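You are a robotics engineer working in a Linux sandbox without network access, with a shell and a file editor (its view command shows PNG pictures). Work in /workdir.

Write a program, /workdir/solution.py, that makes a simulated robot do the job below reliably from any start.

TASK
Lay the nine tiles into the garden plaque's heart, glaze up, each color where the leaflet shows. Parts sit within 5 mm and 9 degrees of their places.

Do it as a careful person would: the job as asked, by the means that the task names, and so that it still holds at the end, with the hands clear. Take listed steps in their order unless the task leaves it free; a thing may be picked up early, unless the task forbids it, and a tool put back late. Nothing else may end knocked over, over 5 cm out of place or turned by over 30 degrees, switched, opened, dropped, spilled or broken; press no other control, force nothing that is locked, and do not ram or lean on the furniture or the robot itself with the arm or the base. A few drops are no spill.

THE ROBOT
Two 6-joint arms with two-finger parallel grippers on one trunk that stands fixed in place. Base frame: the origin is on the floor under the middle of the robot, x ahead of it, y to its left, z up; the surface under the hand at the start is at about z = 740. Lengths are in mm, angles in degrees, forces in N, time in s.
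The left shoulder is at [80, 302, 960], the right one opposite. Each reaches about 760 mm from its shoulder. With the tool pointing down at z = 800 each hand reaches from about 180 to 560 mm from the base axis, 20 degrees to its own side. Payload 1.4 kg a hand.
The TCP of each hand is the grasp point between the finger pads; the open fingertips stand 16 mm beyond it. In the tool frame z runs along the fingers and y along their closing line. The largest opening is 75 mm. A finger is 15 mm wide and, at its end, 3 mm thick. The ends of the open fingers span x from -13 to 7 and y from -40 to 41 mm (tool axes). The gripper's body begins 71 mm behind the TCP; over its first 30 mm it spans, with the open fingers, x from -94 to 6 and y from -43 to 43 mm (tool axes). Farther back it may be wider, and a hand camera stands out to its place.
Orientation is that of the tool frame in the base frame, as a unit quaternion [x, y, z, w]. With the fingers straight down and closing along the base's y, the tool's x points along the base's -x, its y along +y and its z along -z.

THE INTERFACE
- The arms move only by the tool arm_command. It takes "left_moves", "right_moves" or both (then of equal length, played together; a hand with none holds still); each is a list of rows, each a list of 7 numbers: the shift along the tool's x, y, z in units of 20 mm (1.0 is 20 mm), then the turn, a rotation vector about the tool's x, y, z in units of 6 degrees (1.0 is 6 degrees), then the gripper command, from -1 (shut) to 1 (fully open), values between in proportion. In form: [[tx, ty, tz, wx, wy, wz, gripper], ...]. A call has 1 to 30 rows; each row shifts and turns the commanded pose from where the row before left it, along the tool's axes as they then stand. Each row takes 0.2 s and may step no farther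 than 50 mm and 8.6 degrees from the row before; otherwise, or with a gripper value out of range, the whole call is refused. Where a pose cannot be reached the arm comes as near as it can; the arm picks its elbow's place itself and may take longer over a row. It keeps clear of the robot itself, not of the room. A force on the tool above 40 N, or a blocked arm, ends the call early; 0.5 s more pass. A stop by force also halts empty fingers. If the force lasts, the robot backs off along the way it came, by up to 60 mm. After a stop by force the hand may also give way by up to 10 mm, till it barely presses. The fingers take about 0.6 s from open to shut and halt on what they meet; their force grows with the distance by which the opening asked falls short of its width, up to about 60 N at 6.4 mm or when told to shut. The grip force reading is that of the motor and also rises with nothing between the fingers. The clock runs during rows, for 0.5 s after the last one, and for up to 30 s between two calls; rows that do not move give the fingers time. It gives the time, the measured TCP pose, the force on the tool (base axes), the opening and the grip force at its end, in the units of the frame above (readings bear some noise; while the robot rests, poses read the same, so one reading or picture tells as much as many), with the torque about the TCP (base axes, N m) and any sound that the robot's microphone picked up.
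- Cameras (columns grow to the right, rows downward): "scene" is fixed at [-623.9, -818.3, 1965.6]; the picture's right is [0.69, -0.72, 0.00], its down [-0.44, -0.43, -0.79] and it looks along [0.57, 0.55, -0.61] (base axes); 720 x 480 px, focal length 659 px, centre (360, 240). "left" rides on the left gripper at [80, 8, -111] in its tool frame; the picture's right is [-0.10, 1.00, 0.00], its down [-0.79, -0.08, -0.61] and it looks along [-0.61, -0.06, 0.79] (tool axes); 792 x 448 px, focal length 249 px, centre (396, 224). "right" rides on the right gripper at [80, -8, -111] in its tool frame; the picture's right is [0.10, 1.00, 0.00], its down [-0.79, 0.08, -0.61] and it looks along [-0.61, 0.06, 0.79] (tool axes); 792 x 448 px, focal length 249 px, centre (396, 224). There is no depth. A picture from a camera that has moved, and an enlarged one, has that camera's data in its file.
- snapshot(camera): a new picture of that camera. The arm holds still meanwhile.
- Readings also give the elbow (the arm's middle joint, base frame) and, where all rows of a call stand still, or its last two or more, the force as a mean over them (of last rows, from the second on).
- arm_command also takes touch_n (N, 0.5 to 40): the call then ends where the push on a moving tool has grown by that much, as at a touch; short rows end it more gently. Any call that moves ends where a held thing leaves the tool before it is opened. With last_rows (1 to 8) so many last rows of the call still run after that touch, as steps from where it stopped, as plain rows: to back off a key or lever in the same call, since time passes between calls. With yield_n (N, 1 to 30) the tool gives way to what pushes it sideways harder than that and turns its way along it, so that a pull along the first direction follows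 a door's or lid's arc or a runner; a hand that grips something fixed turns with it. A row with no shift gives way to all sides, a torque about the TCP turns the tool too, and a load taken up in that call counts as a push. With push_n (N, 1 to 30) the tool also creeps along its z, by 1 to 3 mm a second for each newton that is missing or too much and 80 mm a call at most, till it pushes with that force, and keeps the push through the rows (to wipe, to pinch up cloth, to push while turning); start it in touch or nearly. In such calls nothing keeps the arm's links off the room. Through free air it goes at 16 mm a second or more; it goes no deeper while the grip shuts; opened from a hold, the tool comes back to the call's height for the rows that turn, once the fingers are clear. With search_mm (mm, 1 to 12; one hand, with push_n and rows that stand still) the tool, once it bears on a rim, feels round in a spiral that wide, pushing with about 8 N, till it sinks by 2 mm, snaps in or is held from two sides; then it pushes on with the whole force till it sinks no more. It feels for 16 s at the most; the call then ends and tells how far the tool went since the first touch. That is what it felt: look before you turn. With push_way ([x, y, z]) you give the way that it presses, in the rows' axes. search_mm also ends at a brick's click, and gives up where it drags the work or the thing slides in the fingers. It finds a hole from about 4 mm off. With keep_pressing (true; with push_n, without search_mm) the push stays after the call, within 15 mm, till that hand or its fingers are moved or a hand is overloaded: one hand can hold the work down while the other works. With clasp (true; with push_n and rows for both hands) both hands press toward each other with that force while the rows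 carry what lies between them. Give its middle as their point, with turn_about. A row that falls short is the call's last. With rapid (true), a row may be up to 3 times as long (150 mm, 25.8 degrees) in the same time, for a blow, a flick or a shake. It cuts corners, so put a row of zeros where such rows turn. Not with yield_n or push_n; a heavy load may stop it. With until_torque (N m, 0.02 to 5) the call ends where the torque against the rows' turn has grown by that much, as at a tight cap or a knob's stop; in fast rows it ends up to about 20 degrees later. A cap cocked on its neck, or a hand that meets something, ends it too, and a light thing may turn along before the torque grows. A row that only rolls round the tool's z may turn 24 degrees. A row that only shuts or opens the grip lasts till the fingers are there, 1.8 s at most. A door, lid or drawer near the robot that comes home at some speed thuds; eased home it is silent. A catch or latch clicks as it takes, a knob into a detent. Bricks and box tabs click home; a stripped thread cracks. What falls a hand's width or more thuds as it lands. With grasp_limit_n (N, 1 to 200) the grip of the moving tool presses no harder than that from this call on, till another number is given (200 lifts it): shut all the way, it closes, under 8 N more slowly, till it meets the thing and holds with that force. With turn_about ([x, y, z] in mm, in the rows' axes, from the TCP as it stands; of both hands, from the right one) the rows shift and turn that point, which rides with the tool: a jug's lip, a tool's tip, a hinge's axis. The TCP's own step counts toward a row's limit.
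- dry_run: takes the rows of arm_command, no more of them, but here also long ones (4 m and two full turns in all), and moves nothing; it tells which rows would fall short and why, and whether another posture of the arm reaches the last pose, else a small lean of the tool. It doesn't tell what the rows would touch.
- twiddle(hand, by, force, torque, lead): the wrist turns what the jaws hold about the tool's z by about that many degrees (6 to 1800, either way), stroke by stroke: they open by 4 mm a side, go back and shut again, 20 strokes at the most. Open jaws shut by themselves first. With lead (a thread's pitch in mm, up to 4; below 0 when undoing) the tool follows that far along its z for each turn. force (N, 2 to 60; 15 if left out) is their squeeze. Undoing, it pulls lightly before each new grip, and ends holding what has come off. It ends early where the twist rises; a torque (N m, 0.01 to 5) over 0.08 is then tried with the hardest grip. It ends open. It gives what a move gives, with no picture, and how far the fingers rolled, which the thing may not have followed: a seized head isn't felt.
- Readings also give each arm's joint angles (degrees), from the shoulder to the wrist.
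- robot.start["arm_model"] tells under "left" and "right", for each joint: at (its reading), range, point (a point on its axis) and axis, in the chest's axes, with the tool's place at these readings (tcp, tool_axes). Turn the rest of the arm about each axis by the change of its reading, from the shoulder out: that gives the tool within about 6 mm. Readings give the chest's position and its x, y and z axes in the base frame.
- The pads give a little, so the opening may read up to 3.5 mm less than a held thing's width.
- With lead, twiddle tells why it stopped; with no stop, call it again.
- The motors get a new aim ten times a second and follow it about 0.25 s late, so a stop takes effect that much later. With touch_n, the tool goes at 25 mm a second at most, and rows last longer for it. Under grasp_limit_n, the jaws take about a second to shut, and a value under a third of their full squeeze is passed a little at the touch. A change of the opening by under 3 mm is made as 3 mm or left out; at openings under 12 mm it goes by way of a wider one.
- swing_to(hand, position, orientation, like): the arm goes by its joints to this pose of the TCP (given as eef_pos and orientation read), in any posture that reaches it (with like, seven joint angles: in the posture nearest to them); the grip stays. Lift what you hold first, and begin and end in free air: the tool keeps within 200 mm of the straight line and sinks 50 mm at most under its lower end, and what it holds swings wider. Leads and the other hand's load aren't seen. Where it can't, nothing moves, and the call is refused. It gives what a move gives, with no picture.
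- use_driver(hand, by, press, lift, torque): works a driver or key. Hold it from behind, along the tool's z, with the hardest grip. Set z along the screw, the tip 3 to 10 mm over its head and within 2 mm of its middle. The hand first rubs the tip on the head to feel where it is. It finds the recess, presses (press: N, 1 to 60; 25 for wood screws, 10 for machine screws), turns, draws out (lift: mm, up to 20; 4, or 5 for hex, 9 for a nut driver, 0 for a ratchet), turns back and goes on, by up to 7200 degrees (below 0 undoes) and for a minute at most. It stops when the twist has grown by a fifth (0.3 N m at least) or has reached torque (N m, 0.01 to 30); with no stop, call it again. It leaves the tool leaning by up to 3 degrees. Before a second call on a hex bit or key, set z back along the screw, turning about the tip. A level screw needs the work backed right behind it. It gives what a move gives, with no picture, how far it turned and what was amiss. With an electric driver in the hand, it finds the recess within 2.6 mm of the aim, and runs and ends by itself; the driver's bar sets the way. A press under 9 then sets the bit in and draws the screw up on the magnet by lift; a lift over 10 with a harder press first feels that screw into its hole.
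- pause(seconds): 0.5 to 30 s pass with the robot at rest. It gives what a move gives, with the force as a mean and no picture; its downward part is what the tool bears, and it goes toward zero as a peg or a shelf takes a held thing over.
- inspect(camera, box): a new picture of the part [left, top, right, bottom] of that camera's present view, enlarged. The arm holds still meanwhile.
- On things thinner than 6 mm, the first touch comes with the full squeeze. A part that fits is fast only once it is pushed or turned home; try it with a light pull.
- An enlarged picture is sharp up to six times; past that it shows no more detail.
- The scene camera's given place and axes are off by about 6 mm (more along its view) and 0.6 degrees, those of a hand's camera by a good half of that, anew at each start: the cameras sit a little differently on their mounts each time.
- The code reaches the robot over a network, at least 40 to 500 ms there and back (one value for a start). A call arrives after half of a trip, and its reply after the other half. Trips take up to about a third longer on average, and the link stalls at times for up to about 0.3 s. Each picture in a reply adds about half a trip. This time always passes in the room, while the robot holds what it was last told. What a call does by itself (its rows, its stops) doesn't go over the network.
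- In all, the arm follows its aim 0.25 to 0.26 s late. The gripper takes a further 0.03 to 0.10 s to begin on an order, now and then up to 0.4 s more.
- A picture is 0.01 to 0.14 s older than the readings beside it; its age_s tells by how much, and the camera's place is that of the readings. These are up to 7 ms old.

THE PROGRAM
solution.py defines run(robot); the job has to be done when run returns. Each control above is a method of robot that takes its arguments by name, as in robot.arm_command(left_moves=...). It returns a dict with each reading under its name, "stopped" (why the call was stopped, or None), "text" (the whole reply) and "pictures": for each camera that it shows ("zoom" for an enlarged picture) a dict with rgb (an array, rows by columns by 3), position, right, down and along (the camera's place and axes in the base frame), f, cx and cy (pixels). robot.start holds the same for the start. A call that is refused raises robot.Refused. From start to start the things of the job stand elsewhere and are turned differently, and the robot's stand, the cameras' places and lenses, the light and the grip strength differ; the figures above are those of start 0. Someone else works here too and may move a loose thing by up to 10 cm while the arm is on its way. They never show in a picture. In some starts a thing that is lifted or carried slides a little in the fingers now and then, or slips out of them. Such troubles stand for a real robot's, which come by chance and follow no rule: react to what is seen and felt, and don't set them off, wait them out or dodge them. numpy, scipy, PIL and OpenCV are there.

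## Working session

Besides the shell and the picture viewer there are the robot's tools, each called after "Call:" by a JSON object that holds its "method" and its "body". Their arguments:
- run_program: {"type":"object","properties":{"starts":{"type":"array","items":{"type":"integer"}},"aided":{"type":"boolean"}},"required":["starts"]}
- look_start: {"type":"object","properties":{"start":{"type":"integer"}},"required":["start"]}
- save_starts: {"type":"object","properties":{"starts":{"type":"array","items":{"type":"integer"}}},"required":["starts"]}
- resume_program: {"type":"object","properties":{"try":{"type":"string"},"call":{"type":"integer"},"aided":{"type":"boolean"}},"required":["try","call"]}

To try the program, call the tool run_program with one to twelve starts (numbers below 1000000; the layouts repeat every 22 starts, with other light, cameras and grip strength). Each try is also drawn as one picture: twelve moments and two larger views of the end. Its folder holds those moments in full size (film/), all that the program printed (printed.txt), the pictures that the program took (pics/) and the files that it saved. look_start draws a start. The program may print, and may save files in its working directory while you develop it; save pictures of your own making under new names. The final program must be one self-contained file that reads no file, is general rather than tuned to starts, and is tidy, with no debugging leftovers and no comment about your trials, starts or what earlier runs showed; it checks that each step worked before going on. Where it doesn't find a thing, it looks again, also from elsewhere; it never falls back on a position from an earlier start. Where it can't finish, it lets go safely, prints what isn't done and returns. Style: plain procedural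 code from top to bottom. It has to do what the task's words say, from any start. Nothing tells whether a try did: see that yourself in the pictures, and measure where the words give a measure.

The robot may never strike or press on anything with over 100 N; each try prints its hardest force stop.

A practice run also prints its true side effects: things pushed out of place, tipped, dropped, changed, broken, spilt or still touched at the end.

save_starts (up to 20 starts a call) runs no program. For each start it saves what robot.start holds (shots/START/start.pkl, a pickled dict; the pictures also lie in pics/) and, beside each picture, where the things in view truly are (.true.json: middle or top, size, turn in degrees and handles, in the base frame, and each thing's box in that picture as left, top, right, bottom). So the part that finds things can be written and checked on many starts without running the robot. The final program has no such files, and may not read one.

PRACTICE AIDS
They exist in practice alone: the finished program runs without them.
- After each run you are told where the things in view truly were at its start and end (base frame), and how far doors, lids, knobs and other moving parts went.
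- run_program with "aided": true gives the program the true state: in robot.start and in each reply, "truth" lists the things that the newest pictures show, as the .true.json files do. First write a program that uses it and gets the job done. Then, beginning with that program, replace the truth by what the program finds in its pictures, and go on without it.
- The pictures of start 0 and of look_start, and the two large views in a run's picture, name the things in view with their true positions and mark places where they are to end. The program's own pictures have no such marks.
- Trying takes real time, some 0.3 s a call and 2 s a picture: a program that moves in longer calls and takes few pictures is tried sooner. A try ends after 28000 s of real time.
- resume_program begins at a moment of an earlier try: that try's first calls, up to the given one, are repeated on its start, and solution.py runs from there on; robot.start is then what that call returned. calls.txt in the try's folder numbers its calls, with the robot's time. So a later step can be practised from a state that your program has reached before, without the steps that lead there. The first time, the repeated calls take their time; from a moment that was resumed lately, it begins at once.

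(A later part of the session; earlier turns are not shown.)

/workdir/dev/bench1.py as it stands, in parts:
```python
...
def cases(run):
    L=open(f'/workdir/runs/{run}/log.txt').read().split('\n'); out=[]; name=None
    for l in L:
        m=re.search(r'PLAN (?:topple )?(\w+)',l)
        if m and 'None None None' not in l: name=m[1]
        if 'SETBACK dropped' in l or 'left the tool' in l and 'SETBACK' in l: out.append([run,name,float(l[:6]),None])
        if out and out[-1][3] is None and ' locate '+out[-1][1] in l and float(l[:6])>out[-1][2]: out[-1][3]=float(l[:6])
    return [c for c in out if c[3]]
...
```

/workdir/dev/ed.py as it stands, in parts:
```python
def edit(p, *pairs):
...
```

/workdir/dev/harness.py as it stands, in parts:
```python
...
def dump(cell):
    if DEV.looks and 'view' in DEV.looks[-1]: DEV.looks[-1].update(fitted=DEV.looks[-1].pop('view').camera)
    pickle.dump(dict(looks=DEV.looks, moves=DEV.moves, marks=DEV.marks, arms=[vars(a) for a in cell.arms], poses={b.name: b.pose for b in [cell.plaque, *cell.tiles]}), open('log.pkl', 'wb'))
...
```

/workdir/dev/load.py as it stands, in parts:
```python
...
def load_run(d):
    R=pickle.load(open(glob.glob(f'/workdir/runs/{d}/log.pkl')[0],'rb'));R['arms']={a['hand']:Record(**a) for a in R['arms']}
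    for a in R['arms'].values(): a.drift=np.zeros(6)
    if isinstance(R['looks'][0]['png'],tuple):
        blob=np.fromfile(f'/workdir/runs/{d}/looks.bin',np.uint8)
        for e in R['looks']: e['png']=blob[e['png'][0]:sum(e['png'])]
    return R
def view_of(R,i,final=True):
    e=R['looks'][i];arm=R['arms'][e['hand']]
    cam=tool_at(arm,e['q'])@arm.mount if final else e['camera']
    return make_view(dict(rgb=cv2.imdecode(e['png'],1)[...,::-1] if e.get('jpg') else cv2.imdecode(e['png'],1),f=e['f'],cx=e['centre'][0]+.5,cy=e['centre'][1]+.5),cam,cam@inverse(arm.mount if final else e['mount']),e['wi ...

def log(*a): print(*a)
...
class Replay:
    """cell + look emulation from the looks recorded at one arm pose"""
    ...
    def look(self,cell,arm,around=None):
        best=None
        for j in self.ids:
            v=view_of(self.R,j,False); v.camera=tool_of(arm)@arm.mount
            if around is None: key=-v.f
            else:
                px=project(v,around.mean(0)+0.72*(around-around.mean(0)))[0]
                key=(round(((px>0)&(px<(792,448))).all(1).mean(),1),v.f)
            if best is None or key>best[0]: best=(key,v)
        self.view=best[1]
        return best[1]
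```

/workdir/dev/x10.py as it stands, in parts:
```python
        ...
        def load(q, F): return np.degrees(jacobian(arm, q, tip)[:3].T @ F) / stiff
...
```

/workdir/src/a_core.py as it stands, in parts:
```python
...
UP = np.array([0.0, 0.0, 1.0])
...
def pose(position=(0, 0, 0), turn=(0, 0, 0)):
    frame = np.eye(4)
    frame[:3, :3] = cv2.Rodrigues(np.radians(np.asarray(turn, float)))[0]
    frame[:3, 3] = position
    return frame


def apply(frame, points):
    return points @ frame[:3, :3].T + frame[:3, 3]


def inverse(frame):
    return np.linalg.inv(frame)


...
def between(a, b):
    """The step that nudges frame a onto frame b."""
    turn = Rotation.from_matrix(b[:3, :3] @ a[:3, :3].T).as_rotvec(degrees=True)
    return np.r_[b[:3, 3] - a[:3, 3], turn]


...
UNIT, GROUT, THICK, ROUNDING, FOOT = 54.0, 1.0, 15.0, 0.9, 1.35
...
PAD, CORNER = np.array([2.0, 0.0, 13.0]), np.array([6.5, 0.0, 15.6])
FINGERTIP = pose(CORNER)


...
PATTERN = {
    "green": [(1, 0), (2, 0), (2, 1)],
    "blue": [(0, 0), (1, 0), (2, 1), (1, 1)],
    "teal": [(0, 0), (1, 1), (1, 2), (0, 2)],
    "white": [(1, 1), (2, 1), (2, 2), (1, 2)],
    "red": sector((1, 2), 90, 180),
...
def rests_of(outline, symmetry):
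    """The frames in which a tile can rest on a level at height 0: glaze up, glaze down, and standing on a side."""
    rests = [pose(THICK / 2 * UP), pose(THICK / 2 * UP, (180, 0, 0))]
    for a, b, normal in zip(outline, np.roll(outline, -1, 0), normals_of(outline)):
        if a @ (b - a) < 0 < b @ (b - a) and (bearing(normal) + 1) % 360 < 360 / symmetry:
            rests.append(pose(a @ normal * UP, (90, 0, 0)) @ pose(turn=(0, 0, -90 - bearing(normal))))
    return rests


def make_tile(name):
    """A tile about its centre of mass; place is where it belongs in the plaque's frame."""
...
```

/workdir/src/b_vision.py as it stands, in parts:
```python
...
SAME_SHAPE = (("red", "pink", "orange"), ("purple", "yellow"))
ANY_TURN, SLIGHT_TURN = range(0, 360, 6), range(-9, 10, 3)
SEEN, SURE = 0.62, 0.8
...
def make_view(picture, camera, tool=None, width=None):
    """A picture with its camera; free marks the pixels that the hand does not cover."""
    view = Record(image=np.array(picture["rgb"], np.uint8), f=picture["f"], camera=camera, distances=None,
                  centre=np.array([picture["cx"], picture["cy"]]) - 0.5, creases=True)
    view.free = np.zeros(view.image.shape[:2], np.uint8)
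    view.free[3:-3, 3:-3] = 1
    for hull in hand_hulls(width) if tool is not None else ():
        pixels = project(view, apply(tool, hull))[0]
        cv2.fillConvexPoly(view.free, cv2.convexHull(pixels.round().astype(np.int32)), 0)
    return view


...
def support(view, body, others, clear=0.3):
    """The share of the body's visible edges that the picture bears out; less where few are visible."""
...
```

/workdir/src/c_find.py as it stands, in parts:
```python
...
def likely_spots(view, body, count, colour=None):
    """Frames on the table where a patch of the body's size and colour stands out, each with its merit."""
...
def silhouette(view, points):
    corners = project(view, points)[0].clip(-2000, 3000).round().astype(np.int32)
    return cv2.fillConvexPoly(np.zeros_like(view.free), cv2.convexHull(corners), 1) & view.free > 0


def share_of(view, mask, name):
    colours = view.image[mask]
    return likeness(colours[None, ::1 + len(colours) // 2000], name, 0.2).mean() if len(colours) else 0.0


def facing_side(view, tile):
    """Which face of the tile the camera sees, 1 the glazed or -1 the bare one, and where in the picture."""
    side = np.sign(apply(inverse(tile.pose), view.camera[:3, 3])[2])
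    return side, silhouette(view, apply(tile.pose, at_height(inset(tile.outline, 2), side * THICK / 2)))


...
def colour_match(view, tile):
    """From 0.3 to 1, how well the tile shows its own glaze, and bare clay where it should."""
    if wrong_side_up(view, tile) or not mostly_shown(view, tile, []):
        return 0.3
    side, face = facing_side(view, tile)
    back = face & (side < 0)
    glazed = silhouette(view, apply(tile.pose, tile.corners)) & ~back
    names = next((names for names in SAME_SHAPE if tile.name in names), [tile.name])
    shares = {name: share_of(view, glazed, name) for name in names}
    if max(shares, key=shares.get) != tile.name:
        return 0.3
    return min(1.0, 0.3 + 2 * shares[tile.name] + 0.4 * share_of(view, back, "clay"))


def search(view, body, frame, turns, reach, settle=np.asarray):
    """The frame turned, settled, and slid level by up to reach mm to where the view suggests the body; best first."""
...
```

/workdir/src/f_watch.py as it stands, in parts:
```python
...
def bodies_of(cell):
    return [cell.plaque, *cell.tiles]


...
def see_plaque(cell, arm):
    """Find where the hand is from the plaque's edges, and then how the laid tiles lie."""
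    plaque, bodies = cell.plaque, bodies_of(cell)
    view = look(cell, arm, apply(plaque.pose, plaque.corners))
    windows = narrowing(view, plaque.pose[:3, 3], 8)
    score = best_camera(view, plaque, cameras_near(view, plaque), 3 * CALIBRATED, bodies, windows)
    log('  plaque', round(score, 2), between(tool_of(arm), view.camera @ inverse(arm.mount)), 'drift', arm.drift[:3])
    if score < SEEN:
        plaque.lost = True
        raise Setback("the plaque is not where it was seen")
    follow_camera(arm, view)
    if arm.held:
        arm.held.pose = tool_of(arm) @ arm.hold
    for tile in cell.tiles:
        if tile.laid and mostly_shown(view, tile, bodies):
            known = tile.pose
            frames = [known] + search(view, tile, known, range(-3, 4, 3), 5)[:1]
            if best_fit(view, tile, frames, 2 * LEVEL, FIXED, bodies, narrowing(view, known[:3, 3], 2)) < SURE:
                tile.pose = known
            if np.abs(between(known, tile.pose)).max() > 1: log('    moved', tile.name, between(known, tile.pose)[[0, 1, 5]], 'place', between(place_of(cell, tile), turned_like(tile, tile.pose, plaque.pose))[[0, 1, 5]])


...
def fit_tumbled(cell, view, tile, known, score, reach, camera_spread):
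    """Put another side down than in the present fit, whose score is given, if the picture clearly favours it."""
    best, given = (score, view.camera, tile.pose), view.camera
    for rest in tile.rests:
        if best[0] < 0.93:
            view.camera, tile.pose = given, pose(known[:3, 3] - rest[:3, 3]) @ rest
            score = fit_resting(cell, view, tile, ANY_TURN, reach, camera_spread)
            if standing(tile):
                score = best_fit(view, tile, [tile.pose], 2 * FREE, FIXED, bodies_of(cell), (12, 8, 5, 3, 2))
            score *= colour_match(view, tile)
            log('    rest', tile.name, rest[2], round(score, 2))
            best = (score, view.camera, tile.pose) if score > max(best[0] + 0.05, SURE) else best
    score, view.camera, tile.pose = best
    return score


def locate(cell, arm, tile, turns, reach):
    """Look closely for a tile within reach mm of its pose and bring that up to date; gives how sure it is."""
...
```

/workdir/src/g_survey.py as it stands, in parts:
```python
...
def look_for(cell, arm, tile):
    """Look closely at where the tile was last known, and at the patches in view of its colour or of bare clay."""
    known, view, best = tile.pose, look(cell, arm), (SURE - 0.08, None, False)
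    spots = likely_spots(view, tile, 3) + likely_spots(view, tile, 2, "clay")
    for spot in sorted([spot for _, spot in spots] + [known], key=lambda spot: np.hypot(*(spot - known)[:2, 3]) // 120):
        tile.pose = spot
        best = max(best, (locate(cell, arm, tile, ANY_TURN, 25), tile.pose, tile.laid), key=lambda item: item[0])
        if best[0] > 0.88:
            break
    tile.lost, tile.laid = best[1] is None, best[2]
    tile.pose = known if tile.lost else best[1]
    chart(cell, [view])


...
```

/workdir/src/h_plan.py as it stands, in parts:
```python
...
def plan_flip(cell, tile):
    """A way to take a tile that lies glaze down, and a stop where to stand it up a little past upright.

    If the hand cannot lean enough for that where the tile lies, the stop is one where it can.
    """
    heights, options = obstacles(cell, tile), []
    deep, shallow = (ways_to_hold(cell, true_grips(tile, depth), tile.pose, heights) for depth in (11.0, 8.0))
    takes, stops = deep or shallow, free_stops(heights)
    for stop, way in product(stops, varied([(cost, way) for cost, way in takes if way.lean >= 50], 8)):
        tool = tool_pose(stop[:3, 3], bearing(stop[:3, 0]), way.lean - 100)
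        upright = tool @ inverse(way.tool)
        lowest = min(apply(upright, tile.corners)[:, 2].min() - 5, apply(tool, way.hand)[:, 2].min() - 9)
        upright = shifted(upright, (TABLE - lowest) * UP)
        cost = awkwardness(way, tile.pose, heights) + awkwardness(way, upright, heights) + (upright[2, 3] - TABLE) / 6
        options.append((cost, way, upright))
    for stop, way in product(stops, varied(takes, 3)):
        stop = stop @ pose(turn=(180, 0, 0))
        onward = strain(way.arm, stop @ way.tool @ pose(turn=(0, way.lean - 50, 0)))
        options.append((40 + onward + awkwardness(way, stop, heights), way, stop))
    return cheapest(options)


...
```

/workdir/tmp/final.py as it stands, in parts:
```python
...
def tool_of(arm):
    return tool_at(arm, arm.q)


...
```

View /workdir/tmp/a.png

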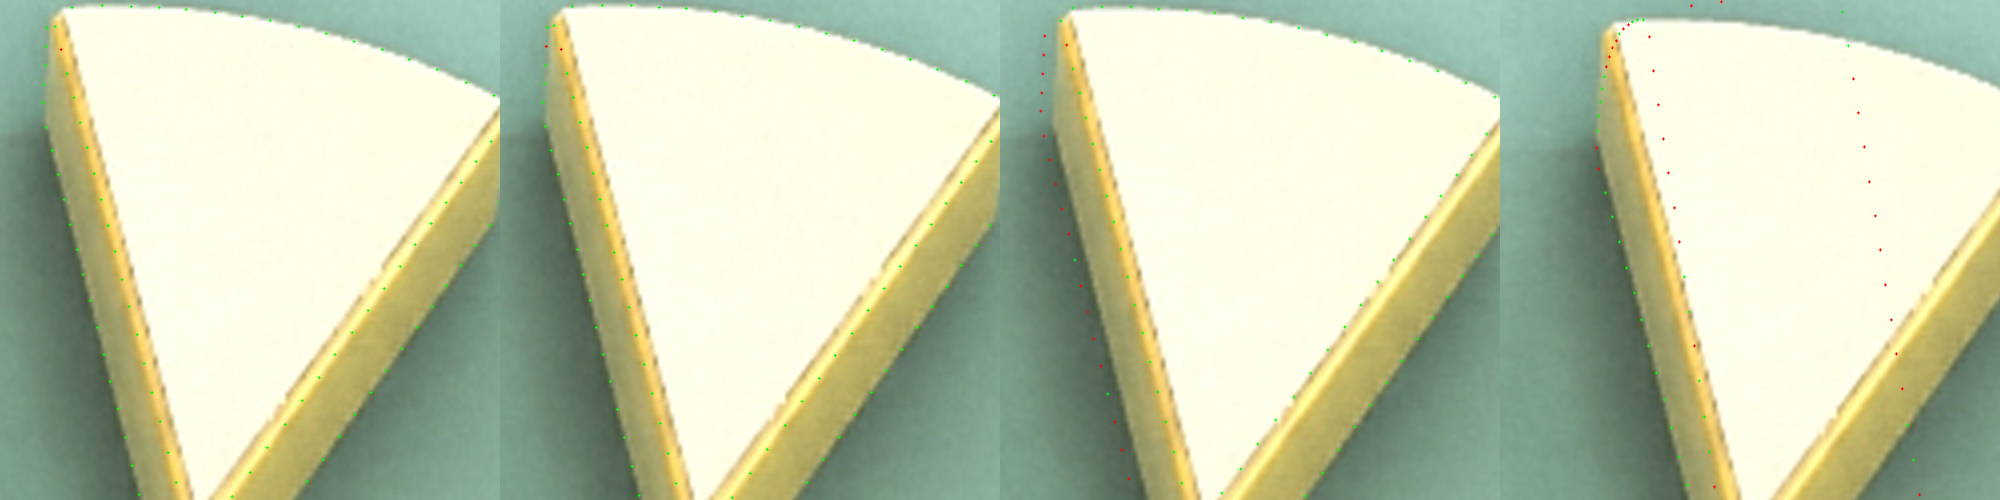

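```bash
cd /workdir/dev; cat > t52.py <<'E'
exec(open('load.py').read())
import re
from multiprocessing import Pool
def one(d):
    last=None; cases=[]
    for l in open(d+'/log.txt'):
        m=re.search(r' look (\d+) \w+ f=(\d+)',l)
        if m: last=(int(m[1]),int(m[2]))
        m=re.search(r'locate (\w+) ([\d.]+) .*up (-?1.0)',l)
        if m and float(m[2])>0.8: cases.append((last[0],m[1],float(m[3])))
    R=load_run(d.split('/')[-1]); out=[]; T={n:make_tile(n) for n in PATTERN}
    for i,name,up in cases:
        v=view_of(R,i,False); v.camera=R['looks'][i]['fitted']; t=T[name]
        t.pose=(R['looks'][i+1]['poses'] if i+1<len(R['looks']) else R['poses'])[name]
        if t.pose is None or support(v,t,[])<0.7: continue
        side,face=facing_side(v,t)
        if face.sum()<50: continue
        out.append((d[-12:],i,name,up,share_of(v,face,'clay'),share_of(v,face,name),np.median(v.image[face],axis=0),R['arms'][R['looks'][i]['hand']].gains))
    return out
D=[d for d in sorted(glob.glob('/workdir/runs/0[34]*')) if d.split('/')[-1][:3] in('037','038','039','040','041') and os.path.exists(d+'/log.pkl')]
with Pool(2) as p: S=[x for o in p.map(one,D,1) for x in o]
pickle.dump(S,open('/workdir/tmp/faces.pkl','wb')); print(len(S))
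E
OMP_NUM_THREADS=1 python3 t52.py; python3 - <<'E'
import pickle,numpy as np
np.set_printoptions(precision=2,suppress=True)
S=pickle.load(open('/workdir/tmp/faces.pkl','rb'))
for s in S:
    if s[2]!='white' and (s[3]>0 and s[5]<0.4 or s[3]<0 and s[4]<0.6) or s[2]=='white' and s[4]>0.3: print(s[0],s[1],s[2],s[3],'clay %.2f glaze %.2f'%s[4:6],s[6],s[7])
E
```

```text
1740
037_start111 203 green 1.0 clay 0.00 glaze 0.06 [169. 212. 190.] [1.01 1.   1.01]
037_start111 219 green 1.0 clay 0.00 glaze 0.06 [154. 193. 172.] [1.01 1.   1.01]
037_start111 235 green 1.0 clay 0.00 glaze 0.07 [160. 201. 180.] [1.01 1.   1.01]
037_start111 251 green 1.0 clay 0.00 glaze 0.05 [157. 196. 175.] [1.01 1.   1.01]
037_start112 36 green 1.0 clay 0.00 glaze 0.00 [182. 225. 203.] [1.   1.01 1.03]
037_start112 37 green 1.0 clay 0.00 glaze 0.00 [191. 227. 210.] [1.   1.01 1.03]
037_start116 38 yellow 1.0 clay 0.11 glaze 0.15 [255. 254. 211.] [1.04 1.   1.06]
037_start116 59 green 1.0 clay 0.00 glaze 0.26 [163. 207. 182.] [1.04 1.   1.06]
037_start116 162 pink 1.0 clay 0.00 glaze 0.09 [255. 214. 249.] [1.04 1.   1.06]
037_start116 185 yellow 1.0 clay 0.09 glaze 0.27 [255. 254. 206.] [1.04 1.   1.06]
037_start116 224 yellow 1.0 clay 0.09 glaze 0.04 [255. 254. 255.] [1.04 1.   1.06]
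037_start121 23 green 1.0 clay 0.00 glaze 0.03 [207. 252. 229.] [1.01 1.   1.03]
037_start121 24 green 1.0 clay 0.00 glaze 0.00 [198. 242. 219.] [1.01 1.   1.03]
037_start121 114 pink 1.0 clay 0.00 glaze 0.00 [255. 238. 255.] [1.01 1.   1.03]
037_start125 187 green 1.0 clay 0.00 glaze 0.27 [153. 197. 171.] [1.   1.05 1.16]
037_start125 203 green 1.0 clay 0.00 glaze 0.28 [165. 213. 185.] [1.   1.05 1.16]
037_start125 219 green 1.0 clay 0.00 glaze 0.31 [147. 191. 165.] [1.   1.05 1.16]
037_start125 235 green 1.0 clay 0.00 glaze 0.33 [143. 185. 161.] [1.   1.05 1.16]
040_start220 40 green 1.0 clay 0.00 glaze 0.01 [179. 216. 198.] [1.04 1.   1.04]
040_start220 41 green 1.0 clay 0.00 glaze 0.01 [199. 224. 216.] [1.04 1.   1.04]
040_start220 45 green 1.0 clay 0.00 glaze 0.01 [175. 213. 194.] [1.04 1.   1.04]
040_start220 50 green 1.0 clay 0.00 glaze 0.07 [165. 203. 182.] [1.04 1.   1.04]
040_start220 51 green 1.0 clay 0.00 glaze 0.02 [166. 199. 182.] [1.04 1.   1.04]
040_start224 30 green 1.0 clay 0.00 glaze 0.33 [147. 189. 167.] [1.   1.   1.02]
040_start224 31 green 1.0 clay 0.00 glaze 0.37 [134. 174. 152.] [1.   1.   1.02]
040_start224 165 green 1.0 clay 0.00 glaze 0.04 [164. 201. 183.] [1.   1.   1.02]
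040_start227 45 green 1.0 clay 0.00 glaze 0.37 [139. 182. 158.] [1.03 1.   1.02]
040_start231 23 green 1.0 clay 0.00 glaze 0.02 [169. 212. 188.] [1.01 1.   1.03]
040_start235 25 yellow 1.0 clay 0.01 glaze 0.31 [255. 255. 203.] [1.   1.01 1.08]
040_start235 31 green 1.0 clay 0.00 glaze 0.33 [167. 213. 187.] [1.03 1.   1.02]
040_start235 150 green 1.0 clay 0.00 glaze 0.03 [196. 245. 219.] [1.03 1.   1.02]
041_start221 174 green 1.0 clay 0.00 glaze 0.06 [133. 167. 149.] [1.   1.02 1.02]
041_start222 34 green 1.0 clay 0.00 glaze 0.32 [140. 182. 158.] [1.   1.   1.04]
041_start222 35 green 1.0 clay 0.00 glaze 0.03 [142. 177. 157.] [1.   1.   1.04]
041_start222 39 green 1.0 clay 0.00 glaze 0.37 [133. 174. 150.] [1.   1.   1.04]
041_start222 40 green 1.0 clay 0.00 glaze 0.36 [132. 171. 147.] [1.   1.   1.04]
041_start226 23 green 1.0 clay 0.00 glaze 0.27 [170. 218. 189.] [1.05 1.   1.01]
041_start226 25 yellow 1.0 clay 0.04 glaze 0.00 [255. 255. 228.] [1.05 1.   1.01]
041_start226 30 green 1.0 clay 0.00 glaze 0.22 [163. 207. 182.] [1.05 1.   1.01]
041_start226 31 green 1.0 clay 0.00 glaze 0.09 [167. 205. 185.] [1.05 1.   1.01]
041_start226 145 pink 1.0 clay 0.00 glaze 0.00 [255. 226. 255.] [1.05 1.   1.01]
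041_start226 146 pink 1.0 clay 0.00 glaze 0.00 [255. 238. 255.] [1.05 1.   1.01]
041_start226 186 orange 1.0 clay 0.00 glaze 0.34 [255. 224. 215.] [1.05 1.   1.01]
041_start226 191 orange 1.0 clay 0.09 glaze 0.32 [255. 232. 222.] [1.05 1.   1.01]
041_start228 25 yellow 1.0 clay 0.04 glaze 0.34 [255. 255. 203.] [1.02 1.   1.05]
041_start228 98 pink 1.0 clay 0.00 glaze 0.01 [255. 211. 253.] [1.02 1.   1.05]
041_start228 105 pink 1.0 clay 0.00 glaze 0.01 [255. 212. 253.] [1.02 1.   1.05]
041_start228 111 pink 1.0 clay 0.00 glaze 0.37 [255. 202. 243.] [1.02 1.   1.05]
041_start228 137 yellow 1.0 clay 0.05 glaze 0.11 [255. 255. 213.] [1.02 1.   1.05]
041_start228 154 yellow 1.0 clay 0.05 glaze 0.00 [255. 255. 247.] [1.02 1.   1.05]
041_start228 162 orange 1.0 clay 0.00 glaze 0.28 [255. 232. 228.] [1.02 1.   1.05]
041_start228 215 green 1.0 clay 0.00 glaze 0.06 [183. 230. 204.] [1.   1.03 1.12]
041_start228 251 green 1.0 clay 0.00 glaze 0.06 [173. 217. 193.] [1.   1.03 1.12]
041_start232 165 orange 1.0 clay 0.00 glaze 0.00 [239. 236. 250.] [1.   1.02 1.12]
041_start234 157 green 1.0 clay 0.00 glaze 0.19 [140. 179. 158.] [1.03 1.   1.07]
041_start237 31 pink 1.0 clay 0.00 glaze 0.29 [248. 217. 244.] [1.   1.   1.05]
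041_start237 118 pink 1.0 clay 0.02 glaze 0.23 [101. 114. 111.] [1.   1.   1.05]
```

```bash
cd /workdir; cat > /tmp/e1.py <<'E'
import sys; sys.path.insert(0,'/workdir/dev')
from ed import edit
edit('src/c_find.py',
('''    back = face & (side < 0)
    glazed = silhouette(view, apply(tile.pose, tile.corners)) & ~back
    names = next((names for names in SAME_SHAPE if tile.name in names), [tile.name])
    shares = {name: share_of(view, glazed, name) for name in names}
    if max(shares, key=shares.get) != tile.name:
        return 0.3
    return min(1.0, 0.3 + 2 * shares[tile.name] + 0.4 * share_of(view, back, "clay"))
''','''    whole, back = silhouette(view, apply(tile.pose, tile.corners)), face & (side < 0)
    names = next((names for names in SAME_SHAPE if tile.name in names), [tile.name])
    shares = {name: share_of(view, whole & ~back, name) for name in names}
    if max(shares, key=shares.get) != tile.name:
        return 0.3
    glaze = max(shares[tile.name], share_of(view, whole & ~face, tile.name))
    return min(1.0, 0.3 + 2 * glaze + 0.4 * share_of(view, back, "clay"))
'''))
edit('src/b_vision.py',
('''f=picture["f"], camera=camera, distances=None,
                  centre=np.array([picture["cx"], picture["cy"]]) - 0.5, creases=True)''','''f=picture["f"], camera=camera, given=camera,
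                  centre=np.array([picture["cx"], picture["cy"]]) - 0.5, creases=True, distances=None)'''),
('''"""A picture with its camera; free marks the pixels that the hand does not cover."""''','''"""A picture with its camera, as given and as fitted; free marks the pixels that the hand does not cover."""'''))
edit('src/f_watch.py',
('''    best, given = (score, view.camera, tile.pose), view.camera
''','''    best = (score, view.camera, tile.pose)
'''),
('''view.camera, tile.pose = given, pose(known''','''view.camera, tile.pose = view.given, pose(known'''))
E
python3 /tmp/e1.py; cd dev; sed -i 's/v=view_of(self.R,j,False); v.camera=tool_of(arm)@arm.mount/v=view_of(self.R,j,False); v.camera=v.given=tool_of(arm)@arm.mount/' load.py
cat > t53.py <<'E'
exec(open('load.py').read())
from multiprocessing import Pool
def log(*a): pass
S=pickle.load(open('/workdir/tmp/faces.pkl','rb'))
C=[s for s in S if s[2]!='white' and s[3]>0 and s[5]<0.4]+[s for k,s in enumerate(S) if s[3]<0 and (s[2]!='yellow' or k%3==0)]+[('041_start228',141,'yellow',-1)]+[s for s in S if s[2]=='white'][::12]
def one(s):
    global look,see_plaque
    run,i,name,up=s[:4]; R=load_run(run); e=R['looks'][i]
    rp=Replay(run,e['t'],R); tile=rp.T[name]
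    for b in bodies_of(rp.cell): b.pose=e['poses'][b.name]
    rp.arm.drift=np.zeros(6); rp.arm.drift=between(tool_of(rp.arm),e['camera']@inverse(rp.arm.mount))
    look=lambda *a: view_of(R,i,False); see_plaque=lambda *a:0
    P=(R['looks'][i+1]['poses'] if i+1<len(R['looks']) else R['poses'])[name]
    tile.pose=pose(P[:3,3]+(3,-2,0),(0,0,77))
    sc=locate(rp.cell,rp.arm,tile,ANY_TURN,20)
    return run,i,name,up,round(sc,2),round(tile.pose[2,2],1),round(np.linalg.norm((tile.pose-P)[:3,3]),1)
cv2.setNumThreads(1)
with Pool(2) as p: res=p.map(one,C,1)
print(len(res))
for r in res:
    if r[3]!=r[5] or r[4]<0.88 or r[6]>3: print(r)
E
time OMP_NUM_THREADS=1 python3 t53.py
```

```text
96
('037_start116', 224, 'yellow', 1.0, 0.0, np.float64(1.0), np.float64(3.6))
('037_start121', 23, 'green', 1.0, np.float64(0.95), np.float64(1.0), np.float64(3.4))
('040_start235', 25, 'yellow', 1.0, np.float64(0.86), np.float64(1.0), np.float64(0.5))
('041_start228', 105, 'pink', 1.0, 0.0, np.float64(1.0), np.float64(3.6))
('041_start228', 154, 'yellow', 1.0, np.float64(0.98), np.float64(-1.0), np.float64(1.1))
('041_start237', 118, 'pink', 1.0, np.float64(0.67), np.float64(1.0), np.float64(2.7))
('037_start117', 40, 'green', -1.0, np.float64(1.0), np.float64(-1.0), np.float64(5.4))
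('037_start117', 46, 'green', -1.0, np.float64(0.95), np.float64(-1.0), np.float64(3.6))
('041_start228', 269, 'yellow', -1.0, np.float64(1.0), np.float64(-1.0), np.float64(5.4))
('041_start228', 273, 'yellow', -1.0, np.float64(0.84), np.float64(-1.0), np.float64(0.4))
('041_start228', 278, 'yellow', -1.0, np.float64(0.99), np.float64(-1.0), np.float64(6.6))
('041_start228', 141, 'yellow', -1, np.float64(0.98), np.float64(1.0), np.float64(19.9))
('040_start227', 87, 'white', 1.0, np.float64(0.85), np.float64(1.0), np.float64(0.1))
real	1m2.160s
user	1m58.828s
sys	0m3.188s
```

```bash
cd /workdir/dev; time OMP_NUM_THREADS=1 python3 bench1.py 037 041_start228 041_start237; cat x18.py; cat x0.py
```

```text
LIMIT = 2500
_lay, _set_down = lay, set_down
DEV.rng, DEV.drops = None, {}
def sabotage(cell, arm, where):
    if DEV.rng is None:
        DEV.rng = np.random.default_rng(int(abs(cell.robot.start['left_eef_pos'][0] * 100)))
        DEV.drops = {n: DEV.rng.random() for n in DEV.rng.choice(list(PATTERN), 3, replace=False)}
    tile, rng = arm.held, DEV.rng
    if tile.name not in DEV.drops: return
    share = DEV.drops.pop(tile.name)
    here = tool_of(arm)
    spot = here[:3, 3] + min(1, 0.2 + 1.1 * share) * (where[:3, 3] - here[:3, 3]) + np.r_[rng.uniform(-25, 25, 2), 0]
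    lean = np.degrees(np.arcsin(here[2, 0] * -1))
    options = []
    for heading in range(0, 360, 15):
        for new in (lean - rng.uniform(35, 95), lean + rng.uniform(35, 60)):
            tool = tool_pose((*spot[:2], 0), heading, np.clip(new, -50, 58))
            low = min(apply(tool @ arm.hold, tile.corners)[:, 2].min() - 36, apply(tool, hand_points(60))[:, 2].min() - 42)
            tool = shifted(tool, (TABLE - low) * UP)
            options.append((strain(arm, tool) + (tool @ arm.hold)[2, 2] * rng.uniform(0, 4) + abs(between(here, tool)[5]) / 90, tool))
    cost, tool = min(options, key=lambda o: o[0])
    if cost == np.inf: return
    travel(cell, arm, tool)
    log('SETBACK sabotage', tile.name, tool[:2, 3] - cell.plaque.pose[:2, 3], 'up %.1f' % (tool @ arm.hold)[2, 2])
    set_fingers(cell, arm, 75)
    rise(cell, arm, SAFE + 10)
    set_fingers(cell, arm, 0)
    raise Setback('dropped')
def lay(cell, arm):
    sabotage(cell, arm, place_of(cell, arm.held))
    _lay(cell, arm)

real	1m30.346s
user	2m37.450s
sys	0m2.644s
```

View /workdir/tmp/a.png

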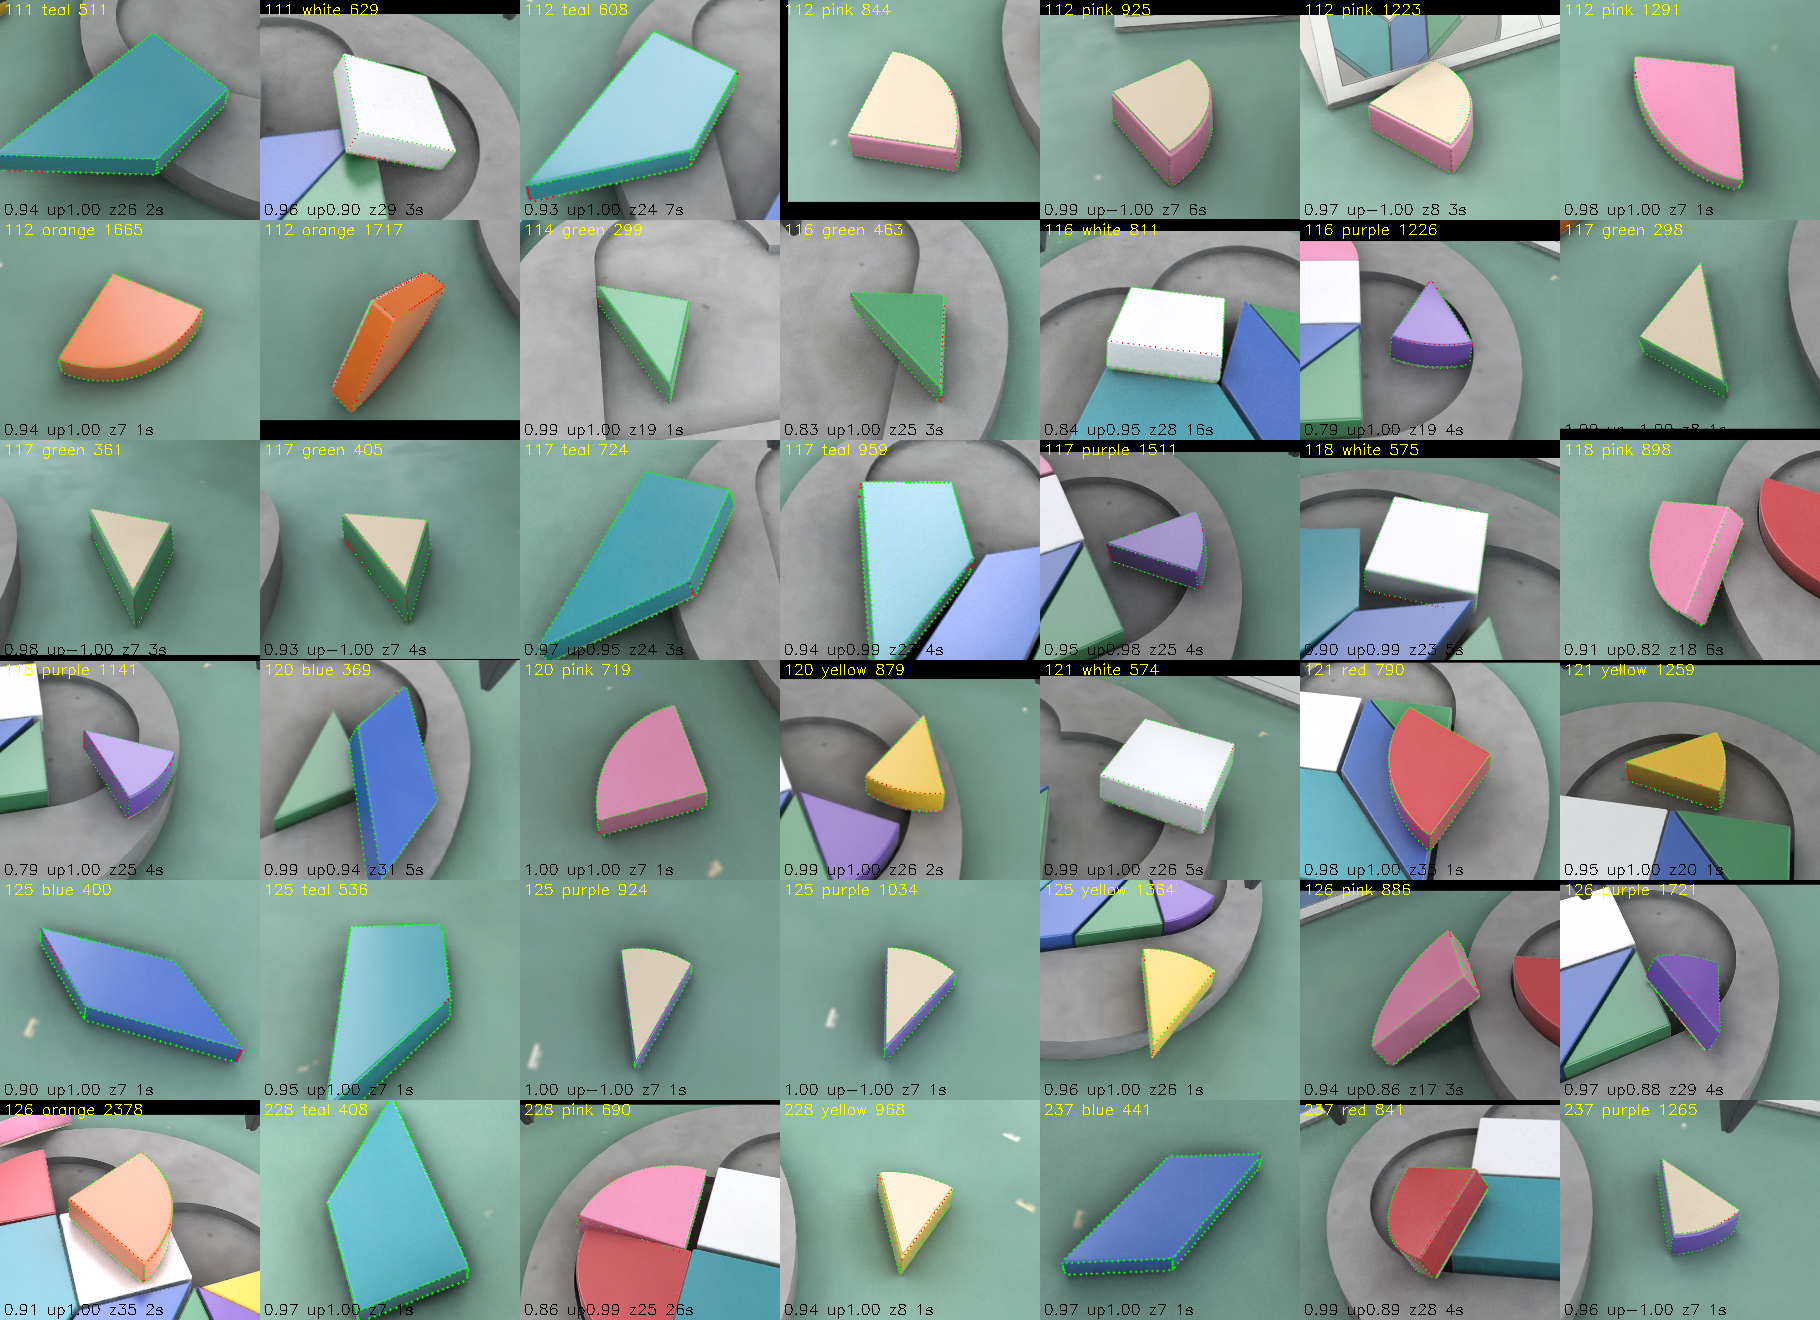

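```bash
cd /workdir; cat > /tmp/e1.py <<'E'
import sys; sys.path.insert(0,'/workdir/dev')
from ed import edit
edit('src/f_watch.py',
('''        tile.pose = known
        return 0.0
''','''        tile.pose = known if score < SEEN else known @ OVERTURNED
        return 0.0
'''))
edit('src/g_survey.py',
('''    spots = likely_spots(view, tile, 3) + likely_spots(view, tile, 2, "clay")
    for spot in sorted([spot for _, spot in spots] + [known], key=lambda spot: np.hypot(*(spot - known)[:2, 3]) // 120):
''','''    spots = [spot @ OVERTURNED if known[2, 2] < -0.5 else spot
             for _, spot in likely_spots(view, tile, 3) + likely_spots(view, tile, 2, "clay")]
    for spot in sorted(spots + [known], key=lambda spot: np.hypot(*(spot - known)[:2, 3]) // 120):
'''))
edit('src/a_core.py',
('''FINGERTIP = pose(CORNER)
''','''FINGERTIP, OVERTURNED = pose(CORNER), pose(turn=(180, 0, 0))
'''),
('''pose(THICK / 2 * UP, (180, 0, 0))]''','''pose(THICK / 2 * UP) @ OVERTURNED]'''))
edit('src/h_plan.py',('''stop = stop @ pose(turn=(180, 0, 0))''','''stop = stop @ OVERTURNED'''))
E
python3 /tmp/e1.py; dev/final.sh
```

```text
1887 lines
spacing pose
spacing look
spacing bodies_of
spacing get_bearings
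blank runs []
```

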